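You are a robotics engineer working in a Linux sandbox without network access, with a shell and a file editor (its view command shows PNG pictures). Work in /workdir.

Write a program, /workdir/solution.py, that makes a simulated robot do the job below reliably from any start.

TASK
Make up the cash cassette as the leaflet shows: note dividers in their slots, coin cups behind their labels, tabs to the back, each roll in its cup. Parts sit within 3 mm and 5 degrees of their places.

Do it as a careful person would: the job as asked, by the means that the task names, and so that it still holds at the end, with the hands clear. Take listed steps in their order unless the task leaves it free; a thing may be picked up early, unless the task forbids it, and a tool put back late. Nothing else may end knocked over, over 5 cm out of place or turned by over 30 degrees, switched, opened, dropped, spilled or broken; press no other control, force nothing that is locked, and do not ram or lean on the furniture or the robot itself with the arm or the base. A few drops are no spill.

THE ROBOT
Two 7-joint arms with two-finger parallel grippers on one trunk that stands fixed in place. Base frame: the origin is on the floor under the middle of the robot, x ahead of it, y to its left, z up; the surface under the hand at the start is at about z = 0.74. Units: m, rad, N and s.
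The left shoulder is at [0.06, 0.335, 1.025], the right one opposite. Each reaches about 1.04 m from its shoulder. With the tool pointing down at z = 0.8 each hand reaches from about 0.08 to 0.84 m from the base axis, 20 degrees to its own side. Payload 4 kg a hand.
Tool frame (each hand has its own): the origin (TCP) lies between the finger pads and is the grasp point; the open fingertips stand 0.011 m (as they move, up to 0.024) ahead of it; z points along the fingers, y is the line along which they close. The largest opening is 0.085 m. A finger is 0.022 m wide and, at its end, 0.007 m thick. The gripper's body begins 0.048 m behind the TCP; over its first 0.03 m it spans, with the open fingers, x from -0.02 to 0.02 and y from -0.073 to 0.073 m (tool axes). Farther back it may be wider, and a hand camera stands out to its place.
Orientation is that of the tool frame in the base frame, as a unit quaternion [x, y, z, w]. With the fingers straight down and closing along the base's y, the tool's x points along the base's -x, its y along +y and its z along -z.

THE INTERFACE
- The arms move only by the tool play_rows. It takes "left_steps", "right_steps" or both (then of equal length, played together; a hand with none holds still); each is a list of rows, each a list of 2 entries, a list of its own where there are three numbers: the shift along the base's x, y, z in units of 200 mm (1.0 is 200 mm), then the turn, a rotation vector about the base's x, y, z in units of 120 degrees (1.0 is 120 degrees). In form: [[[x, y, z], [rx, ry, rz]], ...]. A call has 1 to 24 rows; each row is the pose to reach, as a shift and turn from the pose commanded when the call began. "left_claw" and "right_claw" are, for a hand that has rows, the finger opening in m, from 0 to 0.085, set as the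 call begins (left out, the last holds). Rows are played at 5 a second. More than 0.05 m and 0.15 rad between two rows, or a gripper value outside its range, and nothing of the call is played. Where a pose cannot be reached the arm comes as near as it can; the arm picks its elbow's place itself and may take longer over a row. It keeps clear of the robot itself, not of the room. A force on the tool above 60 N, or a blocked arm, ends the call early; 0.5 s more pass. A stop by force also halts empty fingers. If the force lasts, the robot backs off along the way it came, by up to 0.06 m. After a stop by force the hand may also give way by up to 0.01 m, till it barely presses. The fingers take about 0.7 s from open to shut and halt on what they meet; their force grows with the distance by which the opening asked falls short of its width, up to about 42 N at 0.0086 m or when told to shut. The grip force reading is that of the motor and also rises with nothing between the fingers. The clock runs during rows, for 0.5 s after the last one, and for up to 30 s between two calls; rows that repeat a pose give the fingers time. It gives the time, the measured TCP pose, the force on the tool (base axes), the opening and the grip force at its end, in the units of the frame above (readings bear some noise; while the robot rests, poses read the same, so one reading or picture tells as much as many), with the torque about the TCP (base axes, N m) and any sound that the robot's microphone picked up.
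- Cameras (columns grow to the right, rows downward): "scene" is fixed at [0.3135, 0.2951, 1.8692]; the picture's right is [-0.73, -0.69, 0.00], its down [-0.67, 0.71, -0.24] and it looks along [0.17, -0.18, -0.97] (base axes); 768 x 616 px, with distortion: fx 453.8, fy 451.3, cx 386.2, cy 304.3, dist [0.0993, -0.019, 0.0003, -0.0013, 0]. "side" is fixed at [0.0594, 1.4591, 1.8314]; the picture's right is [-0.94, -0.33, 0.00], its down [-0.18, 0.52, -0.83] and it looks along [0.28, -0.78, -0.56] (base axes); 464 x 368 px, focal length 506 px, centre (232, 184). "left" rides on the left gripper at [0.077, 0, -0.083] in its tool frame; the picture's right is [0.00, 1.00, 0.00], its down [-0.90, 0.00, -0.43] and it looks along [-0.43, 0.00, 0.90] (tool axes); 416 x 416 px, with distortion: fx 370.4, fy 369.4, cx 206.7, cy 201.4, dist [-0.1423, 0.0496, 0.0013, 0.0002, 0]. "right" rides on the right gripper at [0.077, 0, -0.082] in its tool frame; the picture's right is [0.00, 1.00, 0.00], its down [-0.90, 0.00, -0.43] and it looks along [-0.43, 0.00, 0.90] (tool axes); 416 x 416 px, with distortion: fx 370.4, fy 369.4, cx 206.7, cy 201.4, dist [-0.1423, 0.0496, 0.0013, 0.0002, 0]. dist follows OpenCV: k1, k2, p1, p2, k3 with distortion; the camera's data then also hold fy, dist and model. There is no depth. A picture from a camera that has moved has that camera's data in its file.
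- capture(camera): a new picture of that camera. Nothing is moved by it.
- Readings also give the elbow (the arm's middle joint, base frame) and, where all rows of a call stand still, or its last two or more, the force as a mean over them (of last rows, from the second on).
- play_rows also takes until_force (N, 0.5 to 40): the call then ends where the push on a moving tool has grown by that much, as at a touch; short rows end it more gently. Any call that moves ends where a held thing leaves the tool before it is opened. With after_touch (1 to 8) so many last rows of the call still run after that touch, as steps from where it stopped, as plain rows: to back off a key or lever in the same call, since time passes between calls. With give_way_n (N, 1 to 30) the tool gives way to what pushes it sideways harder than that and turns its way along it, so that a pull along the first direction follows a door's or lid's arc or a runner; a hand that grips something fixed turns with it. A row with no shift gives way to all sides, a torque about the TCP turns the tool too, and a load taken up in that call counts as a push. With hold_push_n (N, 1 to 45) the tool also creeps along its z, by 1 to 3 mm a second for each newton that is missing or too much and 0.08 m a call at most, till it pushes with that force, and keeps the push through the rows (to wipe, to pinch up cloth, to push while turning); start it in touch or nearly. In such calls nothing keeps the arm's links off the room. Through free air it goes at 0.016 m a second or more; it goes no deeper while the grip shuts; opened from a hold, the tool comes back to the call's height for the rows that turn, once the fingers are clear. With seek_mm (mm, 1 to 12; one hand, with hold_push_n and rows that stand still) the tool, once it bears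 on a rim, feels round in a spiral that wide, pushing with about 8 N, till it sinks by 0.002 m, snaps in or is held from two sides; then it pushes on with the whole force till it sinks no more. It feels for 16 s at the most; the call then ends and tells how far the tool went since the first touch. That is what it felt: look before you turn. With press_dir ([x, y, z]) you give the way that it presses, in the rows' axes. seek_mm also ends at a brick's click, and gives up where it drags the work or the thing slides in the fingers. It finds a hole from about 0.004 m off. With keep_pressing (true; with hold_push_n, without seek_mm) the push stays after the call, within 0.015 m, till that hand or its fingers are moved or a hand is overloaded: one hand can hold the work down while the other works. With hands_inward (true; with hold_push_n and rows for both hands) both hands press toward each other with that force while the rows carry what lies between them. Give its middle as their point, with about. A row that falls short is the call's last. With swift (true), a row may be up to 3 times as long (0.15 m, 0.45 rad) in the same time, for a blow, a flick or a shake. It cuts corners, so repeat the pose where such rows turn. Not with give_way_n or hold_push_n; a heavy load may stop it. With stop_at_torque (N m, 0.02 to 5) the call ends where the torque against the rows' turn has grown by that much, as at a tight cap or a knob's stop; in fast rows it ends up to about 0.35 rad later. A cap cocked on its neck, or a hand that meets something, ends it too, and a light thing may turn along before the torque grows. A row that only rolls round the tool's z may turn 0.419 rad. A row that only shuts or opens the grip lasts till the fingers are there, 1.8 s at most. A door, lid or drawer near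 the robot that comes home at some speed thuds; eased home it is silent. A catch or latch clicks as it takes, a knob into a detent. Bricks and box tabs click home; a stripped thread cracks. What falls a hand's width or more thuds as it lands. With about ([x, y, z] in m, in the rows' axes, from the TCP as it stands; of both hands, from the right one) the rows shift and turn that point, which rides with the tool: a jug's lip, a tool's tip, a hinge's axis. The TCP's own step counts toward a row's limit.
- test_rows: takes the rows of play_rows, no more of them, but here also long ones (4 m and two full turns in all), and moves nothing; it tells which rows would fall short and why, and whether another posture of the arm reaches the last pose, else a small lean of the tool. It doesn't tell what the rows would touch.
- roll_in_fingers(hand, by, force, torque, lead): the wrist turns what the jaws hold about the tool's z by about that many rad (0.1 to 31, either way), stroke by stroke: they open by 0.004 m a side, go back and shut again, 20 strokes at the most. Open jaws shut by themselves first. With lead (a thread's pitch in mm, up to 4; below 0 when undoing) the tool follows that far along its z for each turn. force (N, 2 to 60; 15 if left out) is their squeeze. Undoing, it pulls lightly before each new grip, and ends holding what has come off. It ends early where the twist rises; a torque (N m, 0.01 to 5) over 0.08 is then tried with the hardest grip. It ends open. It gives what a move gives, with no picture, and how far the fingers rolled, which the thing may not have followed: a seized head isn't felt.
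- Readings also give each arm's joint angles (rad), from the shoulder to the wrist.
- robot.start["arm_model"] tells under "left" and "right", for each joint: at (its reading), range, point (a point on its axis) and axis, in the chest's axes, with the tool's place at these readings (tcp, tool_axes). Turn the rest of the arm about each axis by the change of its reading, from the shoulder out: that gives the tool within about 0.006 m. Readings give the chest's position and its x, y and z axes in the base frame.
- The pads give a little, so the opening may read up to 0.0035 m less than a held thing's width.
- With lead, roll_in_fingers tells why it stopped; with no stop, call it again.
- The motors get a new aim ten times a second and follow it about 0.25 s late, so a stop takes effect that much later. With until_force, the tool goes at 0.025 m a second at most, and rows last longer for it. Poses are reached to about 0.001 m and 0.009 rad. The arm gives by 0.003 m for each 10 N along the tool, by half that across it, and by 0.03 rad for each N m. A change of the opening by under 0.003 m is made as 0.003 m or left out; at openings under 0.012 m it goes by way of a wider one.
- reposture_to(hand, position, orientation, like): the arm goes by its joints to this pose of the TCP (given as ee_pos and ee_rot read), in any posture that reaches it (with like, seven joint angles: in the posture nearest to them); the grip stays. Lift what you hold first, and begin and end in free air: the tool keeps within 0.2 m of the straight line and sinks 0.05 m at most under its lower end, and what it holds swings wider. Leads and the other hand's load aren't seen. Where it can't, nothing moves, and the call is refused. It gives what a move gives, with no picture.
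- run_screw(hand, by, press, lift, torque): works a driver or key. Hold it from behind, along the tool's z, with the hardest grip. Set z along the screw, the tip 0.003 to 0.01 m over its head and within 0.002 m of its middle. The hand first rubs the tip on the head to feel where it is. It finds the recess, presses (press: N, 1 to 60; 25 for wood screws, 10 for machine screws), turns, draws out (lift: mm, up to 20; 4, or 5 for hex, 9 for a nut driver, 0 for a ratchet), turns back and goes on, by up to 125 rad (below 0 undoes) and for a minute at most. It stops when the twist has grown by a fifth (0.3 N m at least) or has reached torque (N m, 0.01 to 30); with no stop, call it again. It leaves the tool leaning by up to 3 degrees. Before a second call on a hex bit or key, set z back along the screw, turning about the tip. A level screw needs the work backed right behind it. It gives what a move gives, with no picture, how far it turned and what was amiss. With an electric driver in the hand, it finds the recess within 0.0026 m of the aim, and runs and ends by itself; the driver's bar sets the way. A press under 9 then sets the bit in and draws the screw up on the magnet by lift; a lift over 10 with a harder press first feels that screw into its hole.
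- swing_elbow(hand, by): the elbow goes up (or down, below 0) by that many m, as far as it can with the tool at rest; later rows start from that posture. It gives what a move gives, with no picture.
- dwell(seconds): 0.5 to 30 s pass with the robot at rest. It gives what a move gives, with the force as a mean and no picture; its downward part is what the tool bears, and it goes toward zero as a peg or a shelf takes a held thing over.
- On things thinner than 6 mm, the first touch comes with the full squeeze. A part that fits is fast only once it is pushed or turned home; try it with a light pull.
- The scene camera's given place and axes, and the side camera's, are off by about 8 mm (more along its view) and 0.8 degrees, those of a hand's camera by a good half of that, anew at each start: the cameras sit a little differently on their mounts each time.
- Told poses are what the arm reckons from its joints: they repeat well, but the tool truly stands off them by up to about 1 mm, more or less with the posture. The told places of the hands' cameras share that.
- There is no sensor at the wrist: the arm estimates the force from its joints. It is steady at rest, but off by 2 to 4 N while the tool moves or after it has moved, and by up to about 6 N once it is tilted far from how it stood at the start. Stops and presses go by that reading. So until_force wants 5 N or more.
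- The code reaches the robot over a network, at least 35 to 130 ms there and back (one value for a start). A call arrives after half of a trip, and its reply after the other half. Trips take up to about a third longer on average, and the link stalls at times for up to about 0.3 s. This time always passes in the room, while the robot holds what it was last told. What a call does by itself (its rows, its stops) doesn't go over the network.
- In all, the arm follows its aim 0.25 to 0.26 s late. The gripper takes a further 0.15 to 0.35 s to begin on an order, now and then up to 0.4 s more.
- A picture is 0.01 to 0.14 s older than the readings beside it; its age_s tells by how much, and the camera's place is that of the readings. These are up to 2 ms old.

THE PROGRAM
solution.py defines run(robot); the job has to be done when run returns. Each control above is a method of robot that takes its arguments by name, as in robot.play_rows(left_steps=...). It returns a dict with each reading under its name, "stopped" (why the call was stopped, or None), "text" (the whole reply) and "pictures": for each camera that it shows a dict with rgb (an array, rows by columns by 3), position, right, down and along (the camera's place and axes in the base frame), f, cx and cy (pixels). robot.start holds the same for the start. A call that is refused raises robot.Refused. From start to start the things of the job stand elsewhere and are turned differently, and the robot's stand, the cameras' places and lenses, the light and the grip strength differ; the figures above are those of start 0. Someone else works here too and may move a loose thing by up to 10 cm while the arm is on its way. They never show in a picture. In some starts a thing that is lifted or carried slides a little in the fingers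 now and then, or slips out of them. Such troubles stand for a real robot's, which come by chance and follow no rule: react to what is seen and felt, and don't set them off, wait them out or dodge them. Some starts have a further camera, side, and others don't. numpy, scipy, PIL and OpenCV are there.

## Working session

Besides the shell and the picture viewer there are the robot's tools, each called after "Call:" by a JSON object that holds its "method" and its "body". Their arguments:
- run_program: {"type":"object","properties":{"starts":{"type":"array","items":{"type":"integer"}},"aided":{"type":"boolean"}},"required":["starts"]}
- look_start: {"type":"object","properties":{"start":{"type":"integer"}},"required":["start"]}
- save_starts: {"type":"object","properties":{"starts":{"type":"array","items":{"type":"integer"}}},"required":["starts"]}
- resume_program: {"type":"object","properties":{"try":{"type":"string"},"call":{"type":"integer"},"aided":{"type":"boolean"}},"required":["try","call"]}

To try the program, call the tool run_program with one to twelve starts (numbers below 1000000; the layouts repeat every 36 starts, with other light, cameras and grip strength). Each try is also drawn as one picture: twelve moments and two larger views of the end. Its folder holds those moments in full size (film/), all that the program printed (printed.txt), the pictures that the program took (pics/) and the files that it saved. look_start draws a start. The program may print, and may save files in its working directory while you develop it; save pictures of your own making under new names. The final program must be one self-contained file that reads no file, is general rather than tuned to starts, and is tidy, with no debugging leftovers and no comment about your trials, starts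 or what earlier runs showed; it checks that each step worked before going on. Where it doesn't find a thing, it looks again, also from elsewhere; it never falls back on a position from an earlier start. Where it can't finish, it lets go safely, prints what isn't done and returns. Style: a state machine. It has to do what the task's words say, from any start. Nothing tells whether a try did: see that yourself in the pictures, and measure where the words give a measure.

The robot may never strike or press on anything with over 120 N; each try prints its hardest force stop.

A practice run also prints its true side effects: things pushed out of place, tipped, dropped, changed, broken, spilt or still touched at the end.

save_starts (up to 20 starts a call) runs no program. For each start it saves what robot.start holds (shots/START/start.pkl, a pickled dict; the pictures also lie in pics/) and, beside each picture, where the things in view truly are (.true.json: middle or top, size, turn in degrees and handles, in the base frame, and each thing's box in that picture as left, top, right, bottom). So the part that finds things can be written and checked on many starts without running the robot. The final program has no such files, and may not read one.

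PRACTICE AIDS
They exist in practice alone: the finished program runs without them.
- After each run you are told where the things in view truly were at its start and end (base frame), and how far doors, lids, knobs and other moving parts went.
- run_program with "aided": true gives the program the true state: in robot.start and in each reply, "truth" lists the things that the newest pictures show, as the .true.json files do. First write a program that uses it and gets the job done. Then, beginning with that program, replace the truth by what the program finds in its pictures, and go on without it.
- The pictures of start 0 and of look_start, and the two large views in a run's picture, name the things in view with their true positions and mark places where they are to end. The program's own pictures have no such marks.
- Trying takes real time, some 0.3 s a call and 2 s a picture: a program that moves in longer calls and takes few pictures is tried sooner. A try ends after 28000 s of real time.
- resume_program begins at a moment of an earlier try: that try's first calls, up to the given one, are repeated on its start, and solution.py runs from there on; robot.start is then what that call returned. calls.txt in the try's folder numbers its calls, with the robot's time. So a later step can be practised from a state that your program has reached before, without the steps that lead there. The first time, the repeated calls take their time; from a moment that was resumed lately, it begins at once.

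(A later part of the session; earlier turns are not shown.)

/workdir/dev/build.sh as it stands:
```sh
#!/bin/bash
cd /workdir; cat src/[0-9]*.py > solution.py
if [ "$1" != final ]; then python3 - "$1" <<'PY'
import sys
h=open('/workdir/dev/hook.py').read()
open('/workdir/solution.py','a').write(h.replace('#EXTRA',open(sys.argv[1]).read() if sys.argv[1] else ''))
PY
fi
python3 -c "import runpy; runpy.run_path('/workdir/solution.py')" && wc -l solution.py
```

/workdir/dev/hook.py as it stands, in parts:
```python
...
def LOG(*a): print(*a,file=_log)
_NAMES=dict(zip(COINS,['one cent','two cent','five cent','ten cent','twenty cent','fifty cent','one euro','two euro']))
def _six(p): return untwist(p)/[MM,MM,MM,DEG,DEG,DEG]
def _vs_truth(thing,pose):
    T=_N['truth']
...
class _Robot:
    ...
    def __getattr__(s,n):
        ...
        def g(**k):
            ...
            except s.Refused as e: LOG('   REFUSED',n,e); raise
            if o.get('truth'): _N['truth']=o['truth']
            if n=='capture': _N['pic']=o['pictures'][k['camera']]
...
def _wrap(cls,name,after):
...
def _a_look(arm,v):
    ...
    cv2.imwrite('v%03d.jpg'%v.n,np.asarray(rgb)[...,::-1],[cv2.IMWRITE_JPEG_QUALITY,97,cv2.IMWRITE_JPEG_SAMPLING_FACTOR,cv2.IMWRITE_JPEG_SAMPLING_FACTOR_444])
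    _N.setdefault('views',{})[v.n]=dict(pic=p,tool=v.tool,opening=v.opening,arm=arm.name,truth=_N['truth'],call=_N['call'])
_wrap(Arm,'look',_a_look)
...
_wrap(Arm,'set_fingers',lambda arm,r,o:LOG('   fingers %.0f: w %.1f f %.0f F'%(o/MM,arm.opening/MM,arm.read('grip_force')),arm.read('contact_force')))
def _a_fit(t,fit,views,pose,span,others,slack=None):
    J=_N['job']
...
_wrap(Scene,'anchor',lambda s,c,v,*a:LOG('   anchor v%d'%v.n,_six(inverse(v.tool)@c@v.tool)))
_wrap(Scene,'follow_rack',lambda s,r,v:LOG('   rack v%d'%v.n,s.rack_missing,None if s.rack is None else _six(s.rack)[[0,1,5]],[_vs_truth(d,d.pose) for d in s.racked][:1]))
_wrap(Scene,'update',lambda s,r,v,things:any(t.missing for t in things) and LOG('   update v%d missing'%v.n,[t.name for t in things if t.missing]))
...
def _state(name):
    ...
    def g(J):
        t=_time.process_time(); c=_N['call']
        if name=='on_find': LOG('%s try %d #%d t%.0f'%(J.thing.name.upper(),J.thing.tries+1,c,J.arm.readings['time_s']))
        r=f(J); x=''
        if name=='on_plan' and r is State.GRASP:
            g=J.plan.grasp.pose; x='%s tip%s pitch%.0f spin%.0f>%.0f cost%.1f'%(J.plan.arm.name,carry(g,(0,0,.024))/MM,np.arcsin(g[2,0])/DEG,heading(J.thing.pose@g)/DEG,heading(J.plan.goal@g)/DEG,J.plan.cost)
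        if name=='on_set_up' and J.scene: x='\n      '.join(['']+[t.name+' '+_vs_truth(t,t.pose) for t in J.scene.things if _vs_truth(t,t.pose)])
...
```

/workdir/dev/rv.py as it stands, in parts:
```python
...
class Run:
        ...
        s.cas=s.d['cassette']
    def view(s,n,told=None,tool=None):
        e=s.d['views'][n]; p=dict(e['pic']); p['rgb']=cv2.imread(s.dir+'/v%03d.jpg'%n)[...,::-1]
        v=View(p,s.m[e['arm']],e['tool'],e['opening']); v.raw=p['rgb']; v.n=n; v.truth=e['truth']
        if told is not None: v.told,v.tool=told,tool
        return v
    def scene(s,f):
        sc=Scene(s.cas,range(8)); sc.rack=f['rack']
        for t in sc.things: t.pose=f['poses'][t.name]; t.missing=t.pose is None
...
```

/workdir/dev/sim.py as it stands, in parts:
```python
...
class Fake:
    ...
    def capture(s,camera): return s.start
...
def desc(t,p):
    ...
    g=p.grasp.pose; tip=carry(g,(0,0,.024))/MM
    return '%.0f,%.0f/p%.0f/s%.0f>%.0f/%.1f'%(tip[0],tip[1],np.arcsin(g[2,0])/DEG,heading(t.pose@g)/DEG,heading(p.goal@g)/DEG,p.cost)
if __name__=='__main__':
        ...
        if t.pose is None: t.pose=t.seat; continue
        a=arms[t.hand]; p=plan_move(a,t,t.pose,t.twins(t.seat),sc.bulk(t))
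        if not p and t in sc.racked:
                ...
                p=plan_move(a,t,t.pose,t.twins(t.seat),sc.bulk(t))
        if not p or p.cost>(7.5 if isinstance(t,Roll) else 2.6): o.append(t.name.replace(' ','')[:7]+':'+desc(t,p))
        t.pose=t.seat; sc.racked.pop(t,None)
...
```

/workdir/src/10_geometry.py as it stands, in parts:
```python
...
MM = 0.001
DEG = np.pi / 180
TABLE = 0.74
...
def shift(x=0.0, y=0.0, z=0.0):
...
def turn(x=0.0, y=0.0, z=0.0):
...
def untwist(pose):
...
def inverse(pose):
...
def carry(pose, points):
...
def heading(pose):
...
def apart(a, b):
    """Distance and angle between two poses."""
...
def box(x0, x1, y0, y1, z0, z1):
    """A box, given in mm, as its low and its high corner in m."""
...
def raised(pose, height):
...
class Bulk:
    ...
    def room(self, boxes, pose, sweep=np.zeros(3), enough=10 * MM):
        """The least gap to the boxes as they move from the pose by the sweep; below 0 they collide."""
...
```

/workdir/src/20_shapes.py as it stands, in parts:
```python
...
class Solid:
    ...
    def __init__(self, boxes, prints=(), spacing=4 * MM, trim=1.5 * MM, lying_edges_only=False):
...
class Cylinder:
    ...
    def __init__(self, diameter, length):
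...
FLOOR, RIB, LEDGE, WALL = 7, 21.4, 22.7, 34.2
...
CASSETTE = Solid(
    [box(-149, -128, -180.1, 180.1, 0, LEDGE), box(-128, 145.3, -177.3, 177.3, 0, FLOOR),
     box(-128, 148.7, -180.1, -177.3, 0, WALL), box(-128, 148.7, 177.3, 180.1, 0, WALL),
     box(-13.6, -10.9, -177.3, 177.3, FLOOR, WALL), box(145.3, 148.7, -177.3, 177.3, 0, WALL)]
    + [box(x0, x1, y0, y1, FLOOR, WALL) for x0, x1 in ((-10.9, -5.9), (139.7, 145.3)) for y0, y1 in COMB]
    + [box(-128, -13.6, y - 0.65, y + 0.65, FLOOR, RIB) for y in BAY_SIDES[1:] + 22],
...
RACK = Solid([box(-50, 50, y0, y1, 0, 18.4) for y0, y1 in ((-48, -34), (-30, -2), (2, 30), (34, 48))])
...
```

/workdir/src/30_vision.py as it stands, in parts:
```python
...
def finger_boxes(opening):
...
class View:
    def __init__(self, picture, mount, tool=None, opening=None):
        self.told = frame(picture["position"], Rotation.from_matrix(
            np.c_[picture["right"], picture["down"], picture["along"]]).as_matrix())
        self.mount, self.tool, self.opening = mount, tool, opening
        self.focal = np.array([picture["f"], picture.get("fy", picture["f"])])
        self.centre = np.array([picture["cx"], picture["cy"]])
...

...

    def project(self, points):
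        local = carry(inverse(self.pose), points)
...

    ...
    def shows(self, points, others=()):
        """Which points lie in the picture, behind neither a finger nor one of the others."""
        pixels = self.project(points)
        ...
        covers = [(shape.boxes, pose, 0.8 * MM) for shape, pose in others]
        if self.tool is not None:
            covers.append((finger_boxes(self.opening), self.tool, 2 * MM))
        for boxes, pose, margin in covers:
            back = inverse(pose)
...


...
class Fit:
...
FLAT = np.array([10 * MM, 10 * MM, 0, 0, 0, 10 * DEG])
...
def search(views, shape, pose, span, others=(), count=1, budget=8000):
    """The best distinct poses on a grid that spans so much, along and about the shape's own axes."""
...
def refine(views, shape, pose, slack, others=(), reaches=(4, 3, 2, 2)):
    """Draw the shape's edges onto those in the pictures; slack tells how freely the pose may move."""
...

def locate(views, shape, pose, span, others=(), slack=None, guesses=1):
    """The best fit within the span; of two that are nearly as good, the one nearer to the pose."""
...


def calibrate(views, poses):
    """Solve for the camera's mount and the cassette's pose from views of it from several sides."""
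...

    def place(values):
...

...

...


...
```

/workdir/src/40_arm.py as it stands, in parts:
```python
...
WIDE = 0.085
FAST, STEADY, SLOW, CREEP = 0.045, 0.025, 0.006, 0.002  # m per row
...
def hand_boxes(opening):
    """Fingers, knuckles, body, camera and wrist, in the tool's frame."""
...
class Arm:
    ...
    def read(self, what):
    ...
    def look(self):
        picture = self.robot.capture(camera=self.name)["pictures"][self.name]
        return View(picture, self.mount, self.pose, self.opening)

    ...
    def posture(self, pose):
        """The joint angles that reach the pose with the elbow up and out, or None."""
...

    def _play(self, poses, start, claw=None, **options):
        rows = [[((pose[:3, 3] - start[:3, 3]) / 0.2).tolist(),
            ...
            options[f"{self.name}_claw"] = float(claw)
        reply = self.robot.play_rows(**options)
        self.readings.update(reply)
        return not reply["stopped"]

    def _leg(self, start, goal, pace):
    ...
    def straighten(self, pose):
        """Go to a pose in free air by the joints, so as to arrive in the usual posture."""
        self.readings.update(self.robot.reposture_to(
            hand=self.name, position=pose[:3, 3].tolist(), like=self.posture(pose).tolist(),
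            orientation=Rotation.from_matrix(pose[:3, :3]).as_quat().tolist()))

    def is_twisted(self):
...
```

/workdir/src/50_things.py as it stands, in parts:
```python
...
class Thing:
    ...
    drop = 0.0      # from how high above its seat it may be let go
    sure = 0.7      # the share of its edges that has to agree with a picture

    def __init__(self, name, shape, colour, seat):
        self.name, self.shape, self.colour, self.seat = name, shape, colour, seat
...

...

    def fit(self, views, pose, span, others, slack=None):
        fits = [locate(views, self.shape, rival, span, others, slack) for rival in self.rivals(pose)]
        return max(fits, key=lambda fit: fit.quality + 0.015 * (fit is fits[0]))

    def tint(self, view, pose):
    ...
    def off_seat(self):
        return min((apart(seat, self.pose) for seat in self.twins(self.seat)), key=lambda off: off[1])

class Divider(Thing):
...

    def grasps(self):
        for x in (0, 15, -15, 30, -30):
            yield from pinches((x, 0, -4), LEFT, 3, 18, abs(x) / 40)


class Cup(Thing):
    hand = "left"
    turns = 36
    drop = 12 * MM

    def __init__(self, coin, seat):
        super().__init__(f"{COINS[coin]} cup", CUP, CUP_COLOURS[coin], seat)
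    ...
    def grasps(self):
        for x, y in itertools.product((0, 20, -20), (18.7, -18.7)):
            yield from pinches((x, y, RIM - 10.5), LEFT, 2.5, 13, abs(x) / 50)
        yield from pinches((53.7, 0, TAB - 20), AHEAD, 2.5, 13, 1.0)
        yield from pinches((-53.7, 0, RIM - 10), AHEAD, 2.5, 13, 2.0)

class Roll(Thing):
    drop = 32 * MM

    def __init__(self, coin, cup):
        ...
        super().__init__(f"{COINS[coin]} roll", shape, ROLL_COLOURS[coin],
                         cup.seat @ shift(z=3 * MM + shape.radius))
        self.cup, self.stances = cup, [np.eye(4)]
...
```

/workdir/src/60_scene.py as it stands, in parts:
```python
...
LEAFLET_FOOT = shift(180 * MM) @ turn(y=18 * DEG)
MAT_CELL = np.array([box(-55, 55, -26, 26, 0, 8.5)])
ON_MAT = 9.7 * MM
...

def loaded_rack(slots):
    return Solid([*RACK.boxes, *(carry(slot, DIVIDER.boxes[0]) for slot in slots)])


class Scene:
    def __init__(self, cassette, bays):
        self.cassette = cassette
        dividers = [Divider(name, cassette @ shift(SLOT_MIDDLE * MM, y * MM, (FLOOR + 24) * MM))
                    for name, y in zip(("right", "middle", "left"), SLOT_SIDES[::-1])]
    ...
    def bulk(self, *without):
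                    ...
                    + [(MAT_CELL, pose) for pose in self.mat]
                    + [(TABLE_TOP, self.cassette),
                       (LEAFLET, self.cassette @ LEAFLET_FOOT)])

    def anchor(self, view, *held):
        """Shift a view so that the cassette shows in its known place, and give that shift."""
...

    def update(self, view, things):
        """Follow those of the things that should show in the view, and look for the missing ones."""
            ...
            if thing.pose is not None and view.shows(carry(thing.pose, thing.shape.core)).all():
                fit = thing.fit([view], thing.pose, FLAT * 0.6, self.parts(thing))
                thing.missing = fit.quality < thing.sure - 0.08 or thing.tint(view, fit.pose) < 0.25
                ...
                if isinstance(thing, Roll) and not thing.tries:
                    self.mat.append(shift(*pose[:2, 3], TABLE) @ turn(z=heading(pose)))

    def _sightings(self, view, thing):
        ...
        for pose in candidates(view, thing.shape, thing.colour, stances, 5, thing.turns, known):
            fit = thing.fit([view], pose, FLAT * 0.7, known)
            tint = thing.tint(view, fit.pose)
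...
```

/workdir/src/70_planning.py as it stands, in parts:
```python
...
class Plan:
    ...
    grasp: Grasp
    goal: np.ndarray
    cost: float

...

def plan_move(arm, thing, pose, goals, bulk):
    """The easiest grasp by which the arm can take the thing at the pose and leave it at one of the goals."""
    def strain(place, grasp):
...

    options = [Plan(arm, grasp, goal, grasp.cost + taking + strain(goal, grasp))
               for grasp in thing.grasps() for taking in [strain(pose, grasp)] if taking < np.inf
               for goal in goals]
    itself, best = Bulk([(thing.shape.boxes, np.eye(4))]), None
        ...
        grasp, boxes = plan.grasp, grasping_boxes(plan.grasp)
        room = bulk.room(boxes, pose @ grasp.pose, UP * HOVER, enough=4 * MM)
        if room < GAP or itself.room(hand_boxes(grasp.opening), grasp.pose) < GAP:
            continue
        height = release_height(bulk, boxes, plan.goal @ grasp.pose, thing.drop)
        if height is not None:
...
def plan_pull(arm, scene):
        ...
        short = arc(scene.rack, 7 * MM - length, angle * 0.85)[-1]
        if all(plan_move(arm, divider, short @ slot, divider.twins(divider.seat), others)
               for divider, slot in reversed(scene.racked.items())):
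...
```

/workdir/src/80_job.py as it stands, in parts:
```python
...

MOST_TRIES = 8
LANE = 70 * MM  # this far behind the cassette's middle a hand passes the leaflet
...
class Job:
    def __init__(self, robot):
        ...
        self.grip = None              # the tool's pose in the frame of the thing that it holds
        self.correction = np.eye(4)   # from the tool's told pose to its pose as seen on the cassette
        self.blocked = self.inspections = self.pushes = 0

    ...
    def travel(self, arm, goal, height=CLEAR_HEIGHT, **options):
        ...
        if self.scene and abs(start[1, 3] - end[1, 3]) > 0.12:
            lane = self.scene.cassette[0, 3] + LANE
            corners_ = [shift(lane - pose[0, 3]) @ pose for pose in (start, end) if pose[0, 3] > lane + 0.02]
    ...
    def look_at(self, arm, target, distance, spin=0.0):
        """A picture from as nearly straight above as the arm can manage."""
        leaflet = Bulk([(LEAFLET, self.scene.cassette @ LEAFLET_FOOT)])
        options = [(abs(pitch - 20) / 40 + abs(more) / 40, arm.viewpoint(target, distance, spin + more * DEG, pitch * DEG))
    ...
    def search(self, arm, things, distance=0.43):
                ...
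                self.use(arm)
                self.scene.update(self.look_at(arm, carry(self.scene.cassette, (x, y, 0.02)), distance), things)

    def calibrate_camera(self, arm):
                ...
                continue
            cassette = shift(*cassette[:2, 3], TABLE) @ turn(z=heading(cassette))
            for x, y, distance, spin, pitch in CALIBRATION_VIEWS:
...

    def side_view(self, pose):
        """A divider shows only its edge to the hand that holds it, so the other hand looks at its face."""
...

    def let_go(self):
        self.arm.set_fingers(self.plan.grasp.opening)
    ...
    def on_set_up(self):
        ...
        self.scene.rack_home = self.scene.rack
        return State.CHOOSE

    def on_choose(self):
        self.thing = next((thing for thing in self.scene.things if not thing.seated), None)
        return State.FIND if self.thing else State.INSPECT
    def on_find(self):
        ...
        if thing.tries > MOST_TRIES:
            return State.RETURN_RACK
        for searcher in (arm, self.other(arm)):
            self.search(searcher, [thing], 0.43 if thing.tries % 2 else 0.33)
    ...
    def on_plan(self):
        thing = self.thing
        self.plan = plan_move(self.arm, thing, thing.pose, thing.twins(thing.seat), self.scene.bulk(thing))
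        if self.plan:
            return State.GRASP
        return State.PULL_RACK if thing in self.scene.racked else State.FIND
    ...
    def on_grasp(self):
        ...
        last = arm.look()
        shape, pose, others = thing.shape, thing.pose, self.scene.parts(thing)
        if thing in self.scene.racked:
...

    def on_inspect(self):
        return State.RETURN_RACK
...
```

View /workdir/view/a.png

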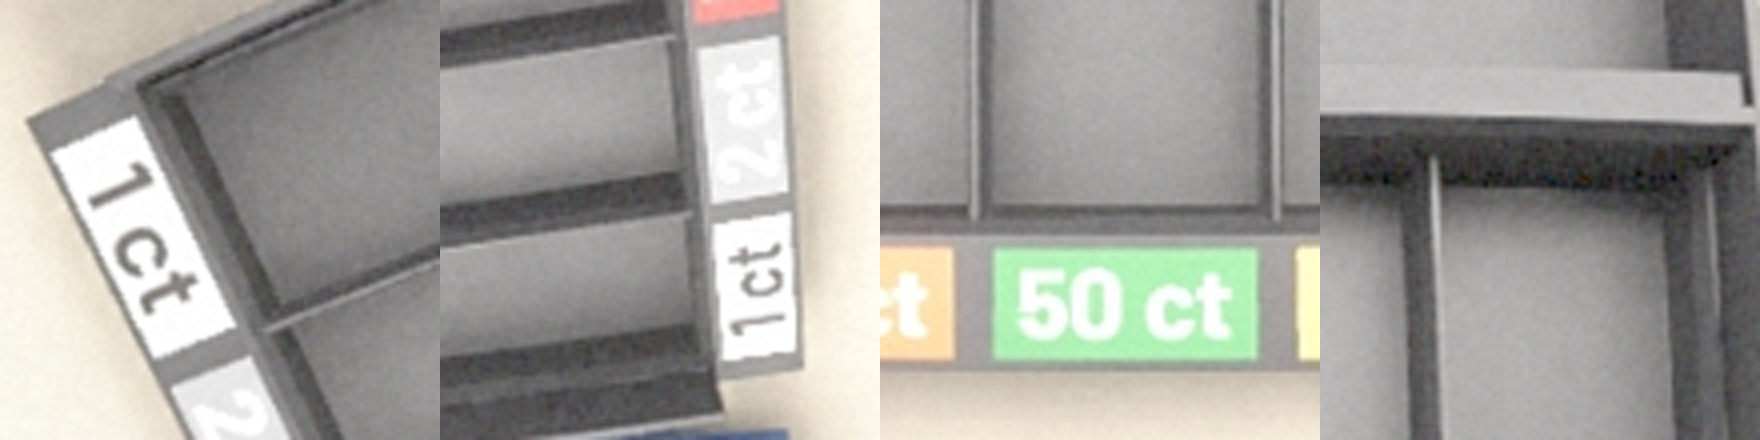

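```bash
cd /workdir && sed -i 's/-128, /-128.7, /g' src/20_shapes.py && python3 - <<'E'
def sub(p,pairs):
    s=open(p).read()
    for a,b in pairs:
        assert a in s,(p,a)
        s=s.replace(a,b)
    open(p,'w').write(s)
def between(p,a,b,new):
    s=open(p).read(); i=s.index(a); j=s.index(b,i+1) if b else len(s)
    open(p,'w').write(s[:i]+new+s[j:])
open('dev/ed.py','w').write('''def sub(p,*pairs):
    p='/workdir/src/'+p; s=open(p).read()
    for a,b in zip(pairs[::2],pairs[1::2]):
        assert a in s,(p,a)
        s=s.replace(a,b)
    open(p,'w').write(s)
def between(p,a,b,new):
    p='/workdir/src/'+p; s=open(p).read(); i=s.index(a); j=s.index(b,i+1) if b else len(s)
    open(p,'w').write(s[:i]+new+s[j:])
''')
E
cd dev; python3 - <<'E'
from ed import *
sub('30_vision.py',
'''    def __init__(self, picture, mount, tool=None, opening=None):''','''    def __init__(self, picture, mount, tool, opening):''',
'''        self.mount, self.tool, self.opening = mount, tool, opening
''','''        self.mount, self.covers = mount, []
        self.cover(finger_boxes(opening), tool)
''',
'''    def project(self, points):''','''    def cover(self, boxes, pose):
        """Note a part of the robot that stands in the picture."""
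        self.covers.append((boxes, inverse(self.told) @ pose))

    def project(self, points):''',
'''behind neither a finger nor''','''behind neither the robot nor''',
'''        if self.tool is not None:
            covers.append((finger_boxes(self.opening), self.tool, 2 * MM))
''','''        covers += [(boxes, self.told @ pose, 2 * MM) for boxes, pose in self.covers]
''')
between('30_vision.py','def locate(','def calibrate(','''def locate(views, shape, pose, span, others=(), slack=None, guesses=1, play=0.0):
    """The best fit within the span, and some play; of two that are nearly as good, the one nearer to the pose."""
    slack = span + play if slack is None else slack
    starts = search(views, shape, pose, span, others, guesses) + [pose] * (guesses > 1)
    fits = [refine(views, shape, search(views, shape, start, np.maximum(span * 0.25, play), others)[0], slack, others)
            for start in starts]
    return max(fits, key=lambda fit: fit.clarity * (
        1 - 0.06 * np.linalg.norm(untwist(inverse(pose) @ fit.pose)[span > 0] / span[span > 0])))


''')
sub('40_arm.py',
'''        reply = self.robot.play_rows(**options)
        self.readings.update(reply)
        return not reply["stopped"]
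''','''        return self._call(self.robot.play_rows, **options)
''',
'''    def _play(self''','''    def _call(self, control, **arguments):
        try:
            self.readings.update(control(**arguments))
        except self.robot.Refused:
            return False
        return not self.readings["stopped"]

    def _play(self''',
'''        self.readings.update(self.robot.reposture_to(
            hand=self.name, position=pose[:3, 3].tolist(), like=self.posture(pose).tolist(),
            orientation=Rotation.from_matrix(pose[:3, :3]).as_quat().tolist()))
''','''        return self._call(self.robot.reposture_to, hand=self.name, position=pose[:3, 3].tolist(),
                          orientation=Rotation.from_matrix(pose[:3, :3]).as_quat().tolist(),
                          like=self.posture(pose).tolist())
''')
sub('50_things.py',
'''    def fit(self, views, pose, span, others, slack=None):
        fits = [locate(views, self.shape, rival, span, others, slack) for rival in self.rivals(pose)]
        return max(fits, key=lambda fit: fit.quality + 0.015 * (fit is fits[0]))
''','''    def fit(self, views, poses, span, others, guesses=1, play=0.0):
        """The best fit near any of the poses; the first of them is favoured."""
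        fits = [locate(views, self.shape, pose, span * self.freedom, others, None, guesses, play * self.freedom)
                for pose in poses]
        return max(fits, key=lambda fit: fit.quality + 0.015 * (fit is fits[0]))

    def entry(self, attempt):
        """The way from just above the cassette's walls into the seat, relative to the seat."""
        return [shift(z=(WALL + 4 - FLOOR) * MM)]
''',
'''    sure = 0.7      # the share of its edges that has to agree with a picture
''','''    sure = 0.7      # the share of its edges that has to agree with a picture
    freedom = np.ones(6)
''',
'''        return min((apart(seat, self.pose) for seat in self.twins(self.seat)), key=lambda off: off[1])''',
'''        return min((apart(self.seat, pose) for pose in self.twins(self.pose)), key=lambda off: off[1])''',
'''            yield from pinches((x, 0, -4), LEFT, 3, 18, abs(x) / 40)
''','''            yield from pinches((x, 0, -4), LEFT, 3, 18, abs(x) / 40)

    def entry(self, attempt):
        """The far corner goes in first and slides up to the wall; then the near corner swings in."""
        corner, extra = shift(77.4 * MM, 0, -24 * MM), 0.5 * (attempt % 3)
        steps = [(-2.5, 4, 4), (-2.5, -6, 4), (0.8 + extra, -6, 4), (1 + extra, -6, 0), (0.3 + extra, -8, 0)]
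        return [shift(x * MM, 0, (WALL - FLOOR + z) * MM) @ corner @ turn(y=tilt * DEG) @ inverse(corner)
                for x, z, tilt in steps]
''',
'RIM - 10.5','RIM - 17','TAB - 20','TAB - 25','RIM - 10)','RIM - 16)',
'shift(z=3 * MM + shape.radius)','shift(z=3.8 * MM + shape.radius)',
'''    drop = 32 * MM
''','''    drop = 34 * MM
    freedom = np.array([1, 1, 1, 0, 1, 1])
''')
between('50_things.py','''    def fit(self, views, pose, span, others, slack=None):
        no_rolling''',None,'''    def grasps(self):
        radius = self.shape.radius / MM
        for depth in (min(radius - 2, 10), radius - 4.6):
            yield from pinches((0, 0, -depth), LEFT, 2 * radius, 2 * radius + 9, (10 - depth) / 2)
''')
sub('60_scene.py',
'MAT_CELL = np.array([box(-55, 55, -26, 26, 0, 8.5)])','MAT_CELL = np.array([box(-55, 55, -26, 26, 0, 10), box(-24, 24, -10.3, 10.3, 10, 13)])',
'''        self.cassette = cassette
''','''        self.cassette = self.middle = cassette
''',
'''[(TABLE_TOP, self.cassette),
                       (LEAFLET, self.cassette @ LEAFLET_FOOT)])''','''[(TABLE_TOP, self.middle), (LEAFLET, self.middle @ LEAFLET_FOOT)])''',
'thing.fit([view], thing.pose, FLAT * 0.6','thing.fit([view], thing.rivals(thing.pose), FLAT * 0.6',
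'thing.fit([view], pose, FLAT * 0.7','thing.fit([view], thing.rivals(pose), FLAT * 0.7')
between('60_scene.py','    def anchor(','    def update(','''    def _sight_cassette(self, view):
        fit = locate([view], CASSETTE, on_table(self.cassette), NUDGE, self.parts(CASSETTE), SNUG)
        return fit.pose if fit.quality > 0.55 else None

    def move_cassette(self, pose):
        change, self.cassette = pose @ inverse(self.cassette), pose
        for thing in self.things:
            thing.seat = change @ thing.seat
            if thing.seated:
                thing.pose = change @ thing.pose

    def follow_cassette(self, views):
        """Take the cassette's place from the first view, and shift the other views to agree with it."""
        poses = [self._sight_cassette(view) for view in views]
        if any(pose is None for pose in poses):
            return False
        self.move_cassette(poses[0])
        for view, pose in zip(views, poses):
            view.told = self.cassette @ inverse(pose) @ view.told
        return True

''')
sub('60_scene.py','''

def loaded_rack(''','''NUDGE = np.array([5 * MM, 5 * MM, 0, 0, 0, 1.5 * DEG])


def on_table(pose):
    return shift(*pose[:2, 3], TABLE) @ turn(z=heading(pose))


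def loaded_rack(''','shift(*pose[:2, 3], TABLE) @ turn(z=heading(pose)))','on_table(pose))')
sub('70_planning.py','''    goal: np.ndarray
    cost''','''    pose: np.ndarray  # of the thing as it lies, the way round in which it is to be taken
    cost''',
'''def plan_move(arm, thing, pose, goals, bulk):
    """The easiest grasp by which the arm can take the thing at the pose and leave it at one of the goals."""''',
'''def plan_move(arm, thing, pose, goal, bulk):
    """The easiest grasp by which the arm can take the thing at the pose and leave it at the goal."""''',
'''    options = [Plan(arm, grasp, goal, grasp.cost + taking + strain(goal, grasp))
               for grasp in thing.grasps() for taking in [strain(pose, grasp)] if taking < np.inf
               for goal in goals]''',
'''    options = [Plan(arm, grasp, twin, grasp.cost + leaving + strain(twin, grasp))
               for grasp in thing.grasps() for leaving in [strain(goal, grasp)] if leaving < np.inf
               for twin in thing.twins(pose)]''',
'bulk.room(boxes, pose @ grasp.pose','bulk.room(boxes, plan.pose @ grasp.pose','plan.goal @ grasp.pose','goal @ grasp.pose',
'divider.twins(divider.seat)','divider.seat')
sub('80_job.py',
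"        self.correction = np.eye(4)   # from the tool's told pose to its pose as seen on the cassette\n","",
"lane = self.scene.cassette[0, 3]","lane = self.scene.middle[0, 3]",
"self.scene.cassette @ LEAFLET_FOOT","self.scene.middle @ LEAFLET_FOOT",
"carry(self.scene.cassette, (x, y, 0.02))","carry(self.scene.middle, (x, y, 0.02))",
"shift(*cassette[:2, 3], TABLE) @ turn(z=heading(cassette))","on_table(cassette)",
"thing.twins(thing.seat), self.scene.bulk(thing))\n        if self.plan:\n","thing.seat, self.scene.bulk(thing))\n        if self.plan:\n            thing.pose = self.plan.pose\n",
"if not thing.seated), None)","if not thing.seated and thing.tries < MOST_TRIES), None)",
"            return State.RETURN_RACK\n        for searcher","            return State.CHOOSE\n        for searcher",
"MOST_TRIES = 8","MOST_TRIES = 3")
between('80_job.py','    def side_view(','    def let_go(','''    def look_at_seat(self):
        """A picture from the working hand, and one from the side; none where the cassette isn't in its place."""
        arm, helper, seat = self.arm, self.other(self.arm), self.thing.seat
        post = helper.viewpoint(np.r_[seat[:2, 3], TABLE + 0.065], 0.31, 90 * DEG * helper.side, -22 * DEG)
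        if apart(helper.pose, post)[0] > 0.01:
            self.travel(helper, post, claw=WIDE)
        views = [arm.look(), helper.look()]
        views[1].cover(hand_boxes(arm.opening), arm.pose)
        return views if self.scene.follow_cassette(views) else []

    def holds(self):
        return -4 * MM < self.arm.opening - self.plan.grasp.width < 3 * MM and self.arm.opening > 0.3 * MM

    def measure_grip(self, views):
        """See where the thing sits in the fingers; it can slide only in the plane of the pads."""
        thing, across = self.thing, np.abs(self.grip[:3, 1]) > 0.7
        span = np.r_[10 * MM * ~across, 10 * DEG * across]
        play = np.r_[1.5 * MM * across, 0.8 * DEG * ~across]
        fit = thing.fit(views, [thing.pose], span, self.scene.parts(thing), 3, play)
        if fit.quality > 0.45:
            thing.pose, self.grip = fit.pose, inverse(fit.pose) @ self.arm.pose
        return fit.quality > 0.45

''')
between('80_job.py','        shape, pose, others = thing.shape, thing.pose','    def on_inspect(','''        shape, poses, others = thing.shape, thing.rivals(thing.pose), self.scene.parts(thing)
        if thing in self.scene.racked:
            shape, poses = loaded_rack(self.scene.racked.values()), [self.scene.rack]
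            others = self.scene.parts(RACK, *self.scene.racked)
        fits = [locate([self.view, last], shape, pose, FLAT * 0.3, others) for pose in poses]
        fit = max(fits, key=lambda fit: fit.quality)
        if refine([last], shape, fit.pose, SNUG / 2, others).quality < 0.45:
            return State.FIND
        thing.pose = fit.pose @ inverse(poses[0]) @ thing.pose
        if fit is not fits[0]:
            return State.PLAN
        tool = thing.pose @ grasp.pose
        if arm.feel(raised(tool, HOVER * 0.8), tool) or apart(arm.pose, tool)[0] < 2 * MM:
            arm.set_fingers(0.0)
            if self.holds():
                self.grip, self.blocked = grasp.pose, 0
                return State.CARRY
        self.let_go()
        return State.FIND

    def on_carry(self):
        arm, thing = self.arm, self.thing
        height = arm.pose[2, 3] + max(CARRY_HEIGHT - thing.foot(thing.pose), 0.01)
        if (arm.feel(raised(arm.pose, 0.02), force=15.0)
                and self.travel(arm, at_least(thing.seat @ self.grip, height), height, pace=STEADY) and self.holds()):
            self.scene.racked.pop(thing, None)
            return State.ALIGN
        self.let_go()
        return State.FIND

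    def way_in(self):
        """The tool's poses from above the seat down to where the thing is let go."""
        thing = self.thing
        height = release_height(self.scene.bulk(thing), grasping_boxes(self.plan.grasp), thing.seat @ self.grip, 0.1)
        steps = thing.entry(self.blocked)
        last = shift(*steps[-1][:2, 3], max(height, 0.5 * MM))
        return [thing.seat @ step @ self.grip for step in (at_least(steps[0], height + 3 * MM), *steps[1:], last)]

    def on_align(self):
        arm = self.arm
        for _ in range(3):
            self.thing.pose = arm.pose @ inverse(self.grip)
            views = self.look_at_seat()
            if not (self.holds() and views and self.measure_grip(views)):
                self.let_go()
                return State.FIND
            mouth = self.way_in()[0]
            there = np.all(np.array(apart(arm.pose, mouth)) < (2 * MM, 2 * DEG))
            arm.feel(at_least(mouth, arm.pose[2, 3]), mouth)
            if there:
                break
        return State.LOWER

    def on_lower(self):
        arm, (mouth, *steps, last) = self.arm, self.way_in()
        if not steps or (arm.feel(steps[0], pace=CREEP) and arm.move(*steps[1:], pace=CREEP)):
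            arm.feel(last, pace=CREEP * 1.5)
        if not self.holds() or arm.pose[2, 3] < max(last[2, 3] + 3 * MM, (self.thing.seat @ self.grip)[2, 3] + 11 * MM):
            return State.RELEASE
        self.blocked += 1
        if self.blocked == 4:
            return State.RELEASE
        arm.move(at_least(arm.pose, mouth[2, 3] + 8 * MM), pace=SLOW)
        return State.ALIGN

    def on_release(self):
        self.let_go()
        return State.CHECK

    def on_check(self):
        thing = self.thing
        thing.pose = thing.seat
        views = self.look_at_seat()
        if views:
            fit = thing.fit(views, thing.rivals(thing.seat), FLAT * [1, 0.3, 0, 0, 0, 0.3], self.scene.parts(thing), 1, SNUG / 2)
            thing.pose, thing.seated = fit.pose, fit.quality > 0.5
        return State.CHOOSE

''')
E
python3 - <<'E'
p='/workdir/dev/hook.py'; s=open(p).read()
s=s.replace("tool=v.tool,opening=v.opening,arm=arm.name,","tool=arm.pose,opening=arm.opening,arm=arm.name,")
i=s.index("def _a_fit"); j=s.index("_wrap(Scene,'follow_rack'")
s=s[:i]+'''def _a_fit(t,fit,views,poses,span,others,guesses=1,play=0.):
    J=_N['job']; pose=poses[0]
    if J.thing is t and not t.missing:
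        LOG('   fit v%d q%.2f s%.2f tint%.2f d'%(views[0].n,fit.quality,fit.share,t.tint(views[0],fit.pose)),_six(inverse(pose)@fit.pose),_vs_truth(t,fit.pose))
        _N.setdefault('fits',[]).append(dict(views=[(v.n,v.told,v.covers) for v in views],name=t.name,start=pose,pose=fit.pose,span=span,play=play,q=fit.quality,state=_N['state'],seat=t.seat,cassette=J.scene.cassette,grasp=J.plan and J.plan.grasp.pose,poses={x.name:x.pose for x in J.scene.things},rack=J.scene.rack))
_wrap(Thing,'fit',_a_fit)
_loc=locate
def locate(views,shape,*a,**k):
    f=_loc(views,shape,*a,**k); _N['q']=f.quality; return f
_wrap(Scene,'_sight_cassette',lambda s,p,v:LOG('   anchor v%d q%.2f'%(v.n,_N['q']),_six(inverse(s.middle)@p)) if p is not None else LOG('   NO CASSETTE v%d q%.2f'%(v.n,_N['q'])))
'''+s[j:]
s=s.replace("heading(J.plan.goal@g)","heading(J.thing.seat@g)").replace("c=_N['call']\n","c=_N['call']; _N['state']=name[3:]\n")
s=s.replace("J.arm.readings['time_s']))\n        r=f(J)","J.arm.readings['time_s']),*([(np.array(x['centre'])/MM,x['yaw'],x['tilt']) for x in _truths(J.thing)] if J.thing.tries else []))\n        r=f(J)")
s=s.replace("def _vs_truth(","""def _truths(thing):
    n='note divider' if isinstance(thing,Divider) else _NAMES[thing.name.rsplit(' ',1)[0]]+' '+thing.name.rsplit(' ',1)[1]
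    return [t for t in _N['truth'] or [] if t['name']==n] or [t for t in _N.get('last',{}).values() if t['name']==n]
def _vs_truth(""")
s=s.replace("_N['truth']=o['truth']","_N['truth']=o['truth']; _N.setdefault('last',{}).update({t['name']:t for t in o['truth']})")
open(p,'w').write(s)
p='/workdir/dev/rv.py'; s=open(p).read()
s=s.replace("told=None,tool=None","told=None,covers=None").replace("v.told,v.tool=told,tool","v.told,v.covers=told,covers").replace("v.truth=e['truth']","v.truth=e['truth']; v.tool=e['tool']; v.opening=e['opening']").replace("Scene(s.cas,range(8))","Scene(f.get('cassette',s.cas),range(8))")
open(p,'w').write(s)
p='/workdir/dev/sim.py'; s=open(p).read()
s=s.replace("t.twins(t.seat)","t.seat").replace("heading(t.pose@g)/DEG,heading(p.goal@g)","heading(p.pose@g)/DEG,heading(t.seat@g)").replace("7.5 if isinstance(t,Roll) else 2.6","11 if isinstance(t,Roll) else 3.3")
open(p,'w').write(s)
E
./build.sh; time python3 sim.py
```

```text
1508 solution.py
0 5s
1 PULL 64/25 PUSH 1.5>None 8s
2 5ctroll:NONE 1euroro:NONE 2euroro:NONE 3s
3 PULL 10/5 5s
4 leftnot:NONE 8s
5 5s
6 5s
7 5s
8 6s
9 PULL 20/30 1ctroll:0,0/p-40/s174>180/12.2 PUSH 1.1>None 5s
10 5s
11 PULL 15/5 5s
12 PULL 10/10 5s
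13 leftnot:-30,0/p40/s67>0/3.9 5s
14 5s
15 PULL 10/5 6s
16 5s
17 middlen:-15,0/p32/s65>0/3.7 PULL 10/5 4s
18 5s
19 5s
20 PULL 30/10 PUSH 0.7>0.0 6s
21 5s
22 PULL 34/45 PUSH 1.6>None 8s
23 PULL 30/20 PUSH 0.9>0.0 5s
24 5s
25 PULL 10/10 4s
26 5s
27 5s
28 PULL 35/5 PUSH 0.7>0.0 6s
29 PULL 10/5 5s
30 PULL 30/35 PUSH 1.3>0.1 7s
31 PULL 20/5 4s
32 5s
33 5s
34 5s
35 PULL 10/10 4s
real	3m10.153s
user	3m9.858s
sys	0m0.035s
```

```bash
cd /workdir/dev && python3 - <<'E'
from ed import *
sub('40_arm.py','''        picture = self.robot.capture(camera=self.name)["pictures"][self.name]
        return View(picture, self.mount''','''        self.readings.update(self.robot.capture(camera=self.name))
        return View(self.readings["pictures"][self.name], self.mount''')
E
./build.sh
```

```text
1508 solution.py
```

Call:
{"method": "run_program", "body": {"starts": [1,7,2], "aided": true}}

```text
start 1: the program ran to its end; ended at 1031 s after 553 calls; force stops 0; side effects: none; picture: runs/008_start1/film.png
truly, at the start (base frame, m): note divider middle [0.853, -0.315, 0.769], turned -82.0 degrees; note divider middle [0.885, -0.31, 0.769], turned -82.0 degrees; note divider middle [0.917, -0.306, 0.769], turned -82.0 degrees; one cent cup middle [0.738, 0.31, 0.767], turned -88.0 degrees; two cent cup middle [0.599, 0.491, 0.767], turned -80.0 degrees; five cent cup middle [0.598, 0.407, 0.767], turned -79.0 degrees; ten cent cup middle [0.559, 0.219, 0.767], turned -92.0 degrees; twenty cent cup middle [0.841, 0.371, 0.767], turned -86.0 degrees; fifty cent cup middle [0.748, 0.446, 0.767], turned -74.0 degrees; one euro cup middle [0.567, 0.295, 0.767], turned -84.0 degrees; two euro cup middle [0.758, 0.226, 0.767], turned -93.0 degrees; one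 cent roll middle [0.575, -0.345, 0.758], turned -87.0 degrees; two cent roll middle [0.689, -0.387, 0.76], turned -87.0 degrees; five cent roll middle [0.681, -0.238, 0.761], turned -87.0 degrees; ten cent roll middle [0.572, -0.294, 0.76], turned -87.0 degrees; twenty cent roll middle [0.687, -0.338, 0.761], turned -87.0 degrees
truly, at the end (base frame, m): note divider middle [0.722, -0.18, 0.771], turned 12.0 degrees; note divider middle [0.704, -0.093, 0.771], turned 12.0 degrees; note divider middle [0.686, -0.007, 0.771], turned 12.0 degrees; one cent cup middle [0.52, 0.114, 0.767], turned 73.0 degrees; two cent cup middle [0.546, -0.014, 0.774], turned -78.0 degrees; five cent cup middle [0.555, -0.056, 0.774], turned -78.0 degrees; ten cent cup middle [0.564, -0.1, 0.774], turned -78.0 degrees; twenty cent cup middle [0.573, -0.143, 0.774], turned -78.0 degrees; fifty cent cup middle [0.541, -0.195, 0.786], turned -79.0 degrees; one euro cup middle [0.574, -0.056, 0.804], turned 19.0 degrees; two euro cup middle [0.653, 0.112, 0.767], turned 104.0 degrees; one cent roll middle [0.607, 0.174, 0.748], turned 93.0 degrees; two cent roll middle [0.608, 0.14, 0.75], turned 93.0 degrees; five cent roll middle [0.63, 0.056, 0.773], turned -158.0 degrees; ten cent roll middle [0.623, 0.036, 0.774], turned -3.0 degrees; twenty cent roll middle [0.628, -0.038, 0.787], turned -136.0 degrees
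Not done: 50 ct cup, 1 euro cup, 2 euro cup, 1 ct roll, 2 ct roll, 5 ct roll, 10 ct roll, 20 ct roll, 50 ct roll, 1 euro roll, 2 euro roll
t1031 tries {'right note divider': 2, '5 ct cup': 2, '50 ct cup': 4, '1 euro cup': 4, '2 euro cup': 4, '1 ct roll': 4, '2 ct roll': 4, '5 ct roll': 4, '10 ct roll': 4, '20 ct roll': 4, '50 ct roll': 4, '1 euro roll': 4, '2 euro roll': 4}

start 7: the program ran to its end; ended at 867 s after 446 calls; force stops 0; side effects: none; picture: runs/008_start7/film.png
truly, at the start (base frame, m): note divider middle [0.76, -0.315, 0.769], turned -114.0 degrees; note divider middle [0.789, -0.329, 0.769], turned -114.0 degrees; note divider middle [0.818, -0.342, 0.769], turned -114.0 degrees; one cent cup middle [0.63, 0.302, 0.767], turned -87.0 degrees; two cent cup middle [0.466, 0.464, 0.767], turned -93.0 degrees; five cent cup middle [0.458, 0.377, 0.767], turned -72.0 degrees; ten cent cup middle [0.486, 0.226, 0.767], turned -98.0 degrees; twenty cent cup middle [0.672, 0.372, 0.767], turned -77.0 degrees; fifty cent cup middle [0.657, 0.477, 0.767], turned -108.0 degrees; one euro cup middle [0.489, 0.299, 0.767], turned -96.0 degrees; two euro cup middle [0.685, 0.236, 0.767], turned -91.0 degrees; one cent roll middle [0.463, -0.348, 0.758], turned -88.0 degrees; two cent roll middle [0.576, -0.394, 0.76], turned -88.0 degrees; five cent roll middle [0.572, -0.244, 0.761], turned -88.0 degrees; ten cent roll middle [0.462, -0.297, 0.76], turned -88.0 degrees; twenty cent roll middle [0.575, -0.344, 0.761], turned -88.0 degrees
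truly, at the end (base frame, m): note divider middle [0.647, -0.087, 0.771], turned -180.0 degrees; note divider middle [0.646, 0.0, 0.771], turned -180.0 degrees; note divider middle [0.646, 0.089, 0.771], turned -180.0 degrees; one cent cup middle [0.508, 0.155, 0.774], turned -90.0 degrees; two cent cup middle [0.508, 0.11, 0.774], turned -90.0 degrees; five cent cup middle [0.509, 0.066, 0.774], turned -90.0 degrees; ten cent cup middle [0.508, 0.022, 0.774], turned -90.0 degrees; twenty cent cup middle [0.509, -0.022, 0.774], turned -90.0 degrees; fifty cent cup middle [0.508, -0.065, 0.774], turned -90.0 degrees; one euro cup middle [0.508, -0.11, 0.774], turned -90.0 degrees; two euro cup middle [0.508, -0.154, 0.774], turned -90.0 degrees; one cent roll middle [0.509, 0.154, 0.759], turned -90.0 degrees; two cent roll middle [0.508, 0.11, 0.761], turned -90.0 degrees; five cent roll middle [0.508, 0.065, 0.762], turned -90.0 degrees; ten cent roll middle [0.509, 0.022, 0.761], turned -91.0 degrees; twenty cent roll middle [0.508, -0.022, 0.762], turned -88.0 degrees
Not done: 2 euro cup, 2 euro roll
t866 tries {'2 euro cup': 4, '2 euro roll': 4}

start 2: the program ran to its end; ended at 1055 s after 580 calls; force stops 0; side effects: none; picture: runs/008_start2/film.png
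truly, at the start (base frame, m): note divider middle [0.651, -0.406, 0.769], turned -98.0 degrees; note divider middle [0.683, -0.41, 0.769], turned -98.0 degrees; note divider middle [0.715, -0.414, 0.769], turned -98.0 degrees; one cent cup middle [0.602, 0.246, 0.767], turned -92.0 degrees; two cent cup middle [0.437, 0.403, 0.767], turned -76.0 degrees; five cent cup middle [0.409, 0.325, 0.767], turned 92.0 degrees; ten cent cup middle [0.452, 0.175, 0.767], turned -91.0 degrees; twenty cent cup middle [0.58, 0.321, 0.767], turned -79.0 degrees; fifty cent cup middle [0.642, 0.429, 0.767], turned -89.0 degrees; one euro cup middle [0.422, 0.235, 0.767], turned -85.0 degrees; two euro cup middle [0.591, 0.174, 0.767], turned -89.0 degrees; one cent roll middle [0.426, -0.394, 0.758], turned -87.0 degrees; two cent roll middle [0.541, -0.435, 0.76], turned -87.0 degrees; five cent roll middle [0.532, -0.286, 0.761], turned -87.0 degrees; ten cent roll middle [0.423, -0.342, 0.76], turned -87.0 degrees; twenty cent roll middle [0.538, -0.386, 0.761], turned -87.0 degrees
truly, at the end (base frame, m): note divider middle [0.596, -0.131, 0.776], turned 165.0 degrees; note divider middle [0.6, -0.027, 0.763], turned -180.0 degrees; note divider middle [0.593, 0.028, 0.781], turned -171.0 degrees; one cent cup middle [0.459, 0.105, 0.774], turned -90.0 degrees; two cent cup middle [0.457, 0.06, 0.774], turned -90.0 degrees; five cent cup middle [0.457, 0.016, 0.774], turned -90.0 degrees; ten cent cup middle [0.458, -0.028, 0.774], turned -90.0 degrees; twenty cent cup middle [0.458, -0.072, 0.774], turned -90.0 degrees; fifty cent cup middle [0.459, -0.116, 0.774], turned -90.0 degrees; one euro cup middle [0.458, -0.16, 0.774], turned -90.0 degrees; two euro cup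 middle [0.459, -0.204, 0.774], turned -90.0 degrees; one cent roll middle [0.46, 0.105, 0.759], turned -90.0 degrees; two cent roll middle [0.458, 0.061, 0.761], turned -89.0 degrees; five cent roll middle [0.457, 0.015, 0.762], turned -91.0 degrees; ten cent roll middle [0.459, -0.029, 0.761], turned -89.0 degrees; twenty cent roll middle [0.458, -0.072, 0.762], turned -89.0 degrees
Not done: right note divider, middle note divider, left note divider, 50 ct cup, 2 euro cup, 1 ct roll, 2 ct roll
t1055 tries {'right note divider': 4, 'middle note divider': 4, 'left note divider': 4, '50 ct cup': 4, '2 euro cup': 4, '1 ct roll': 4, '2 ct roll': 4}
```

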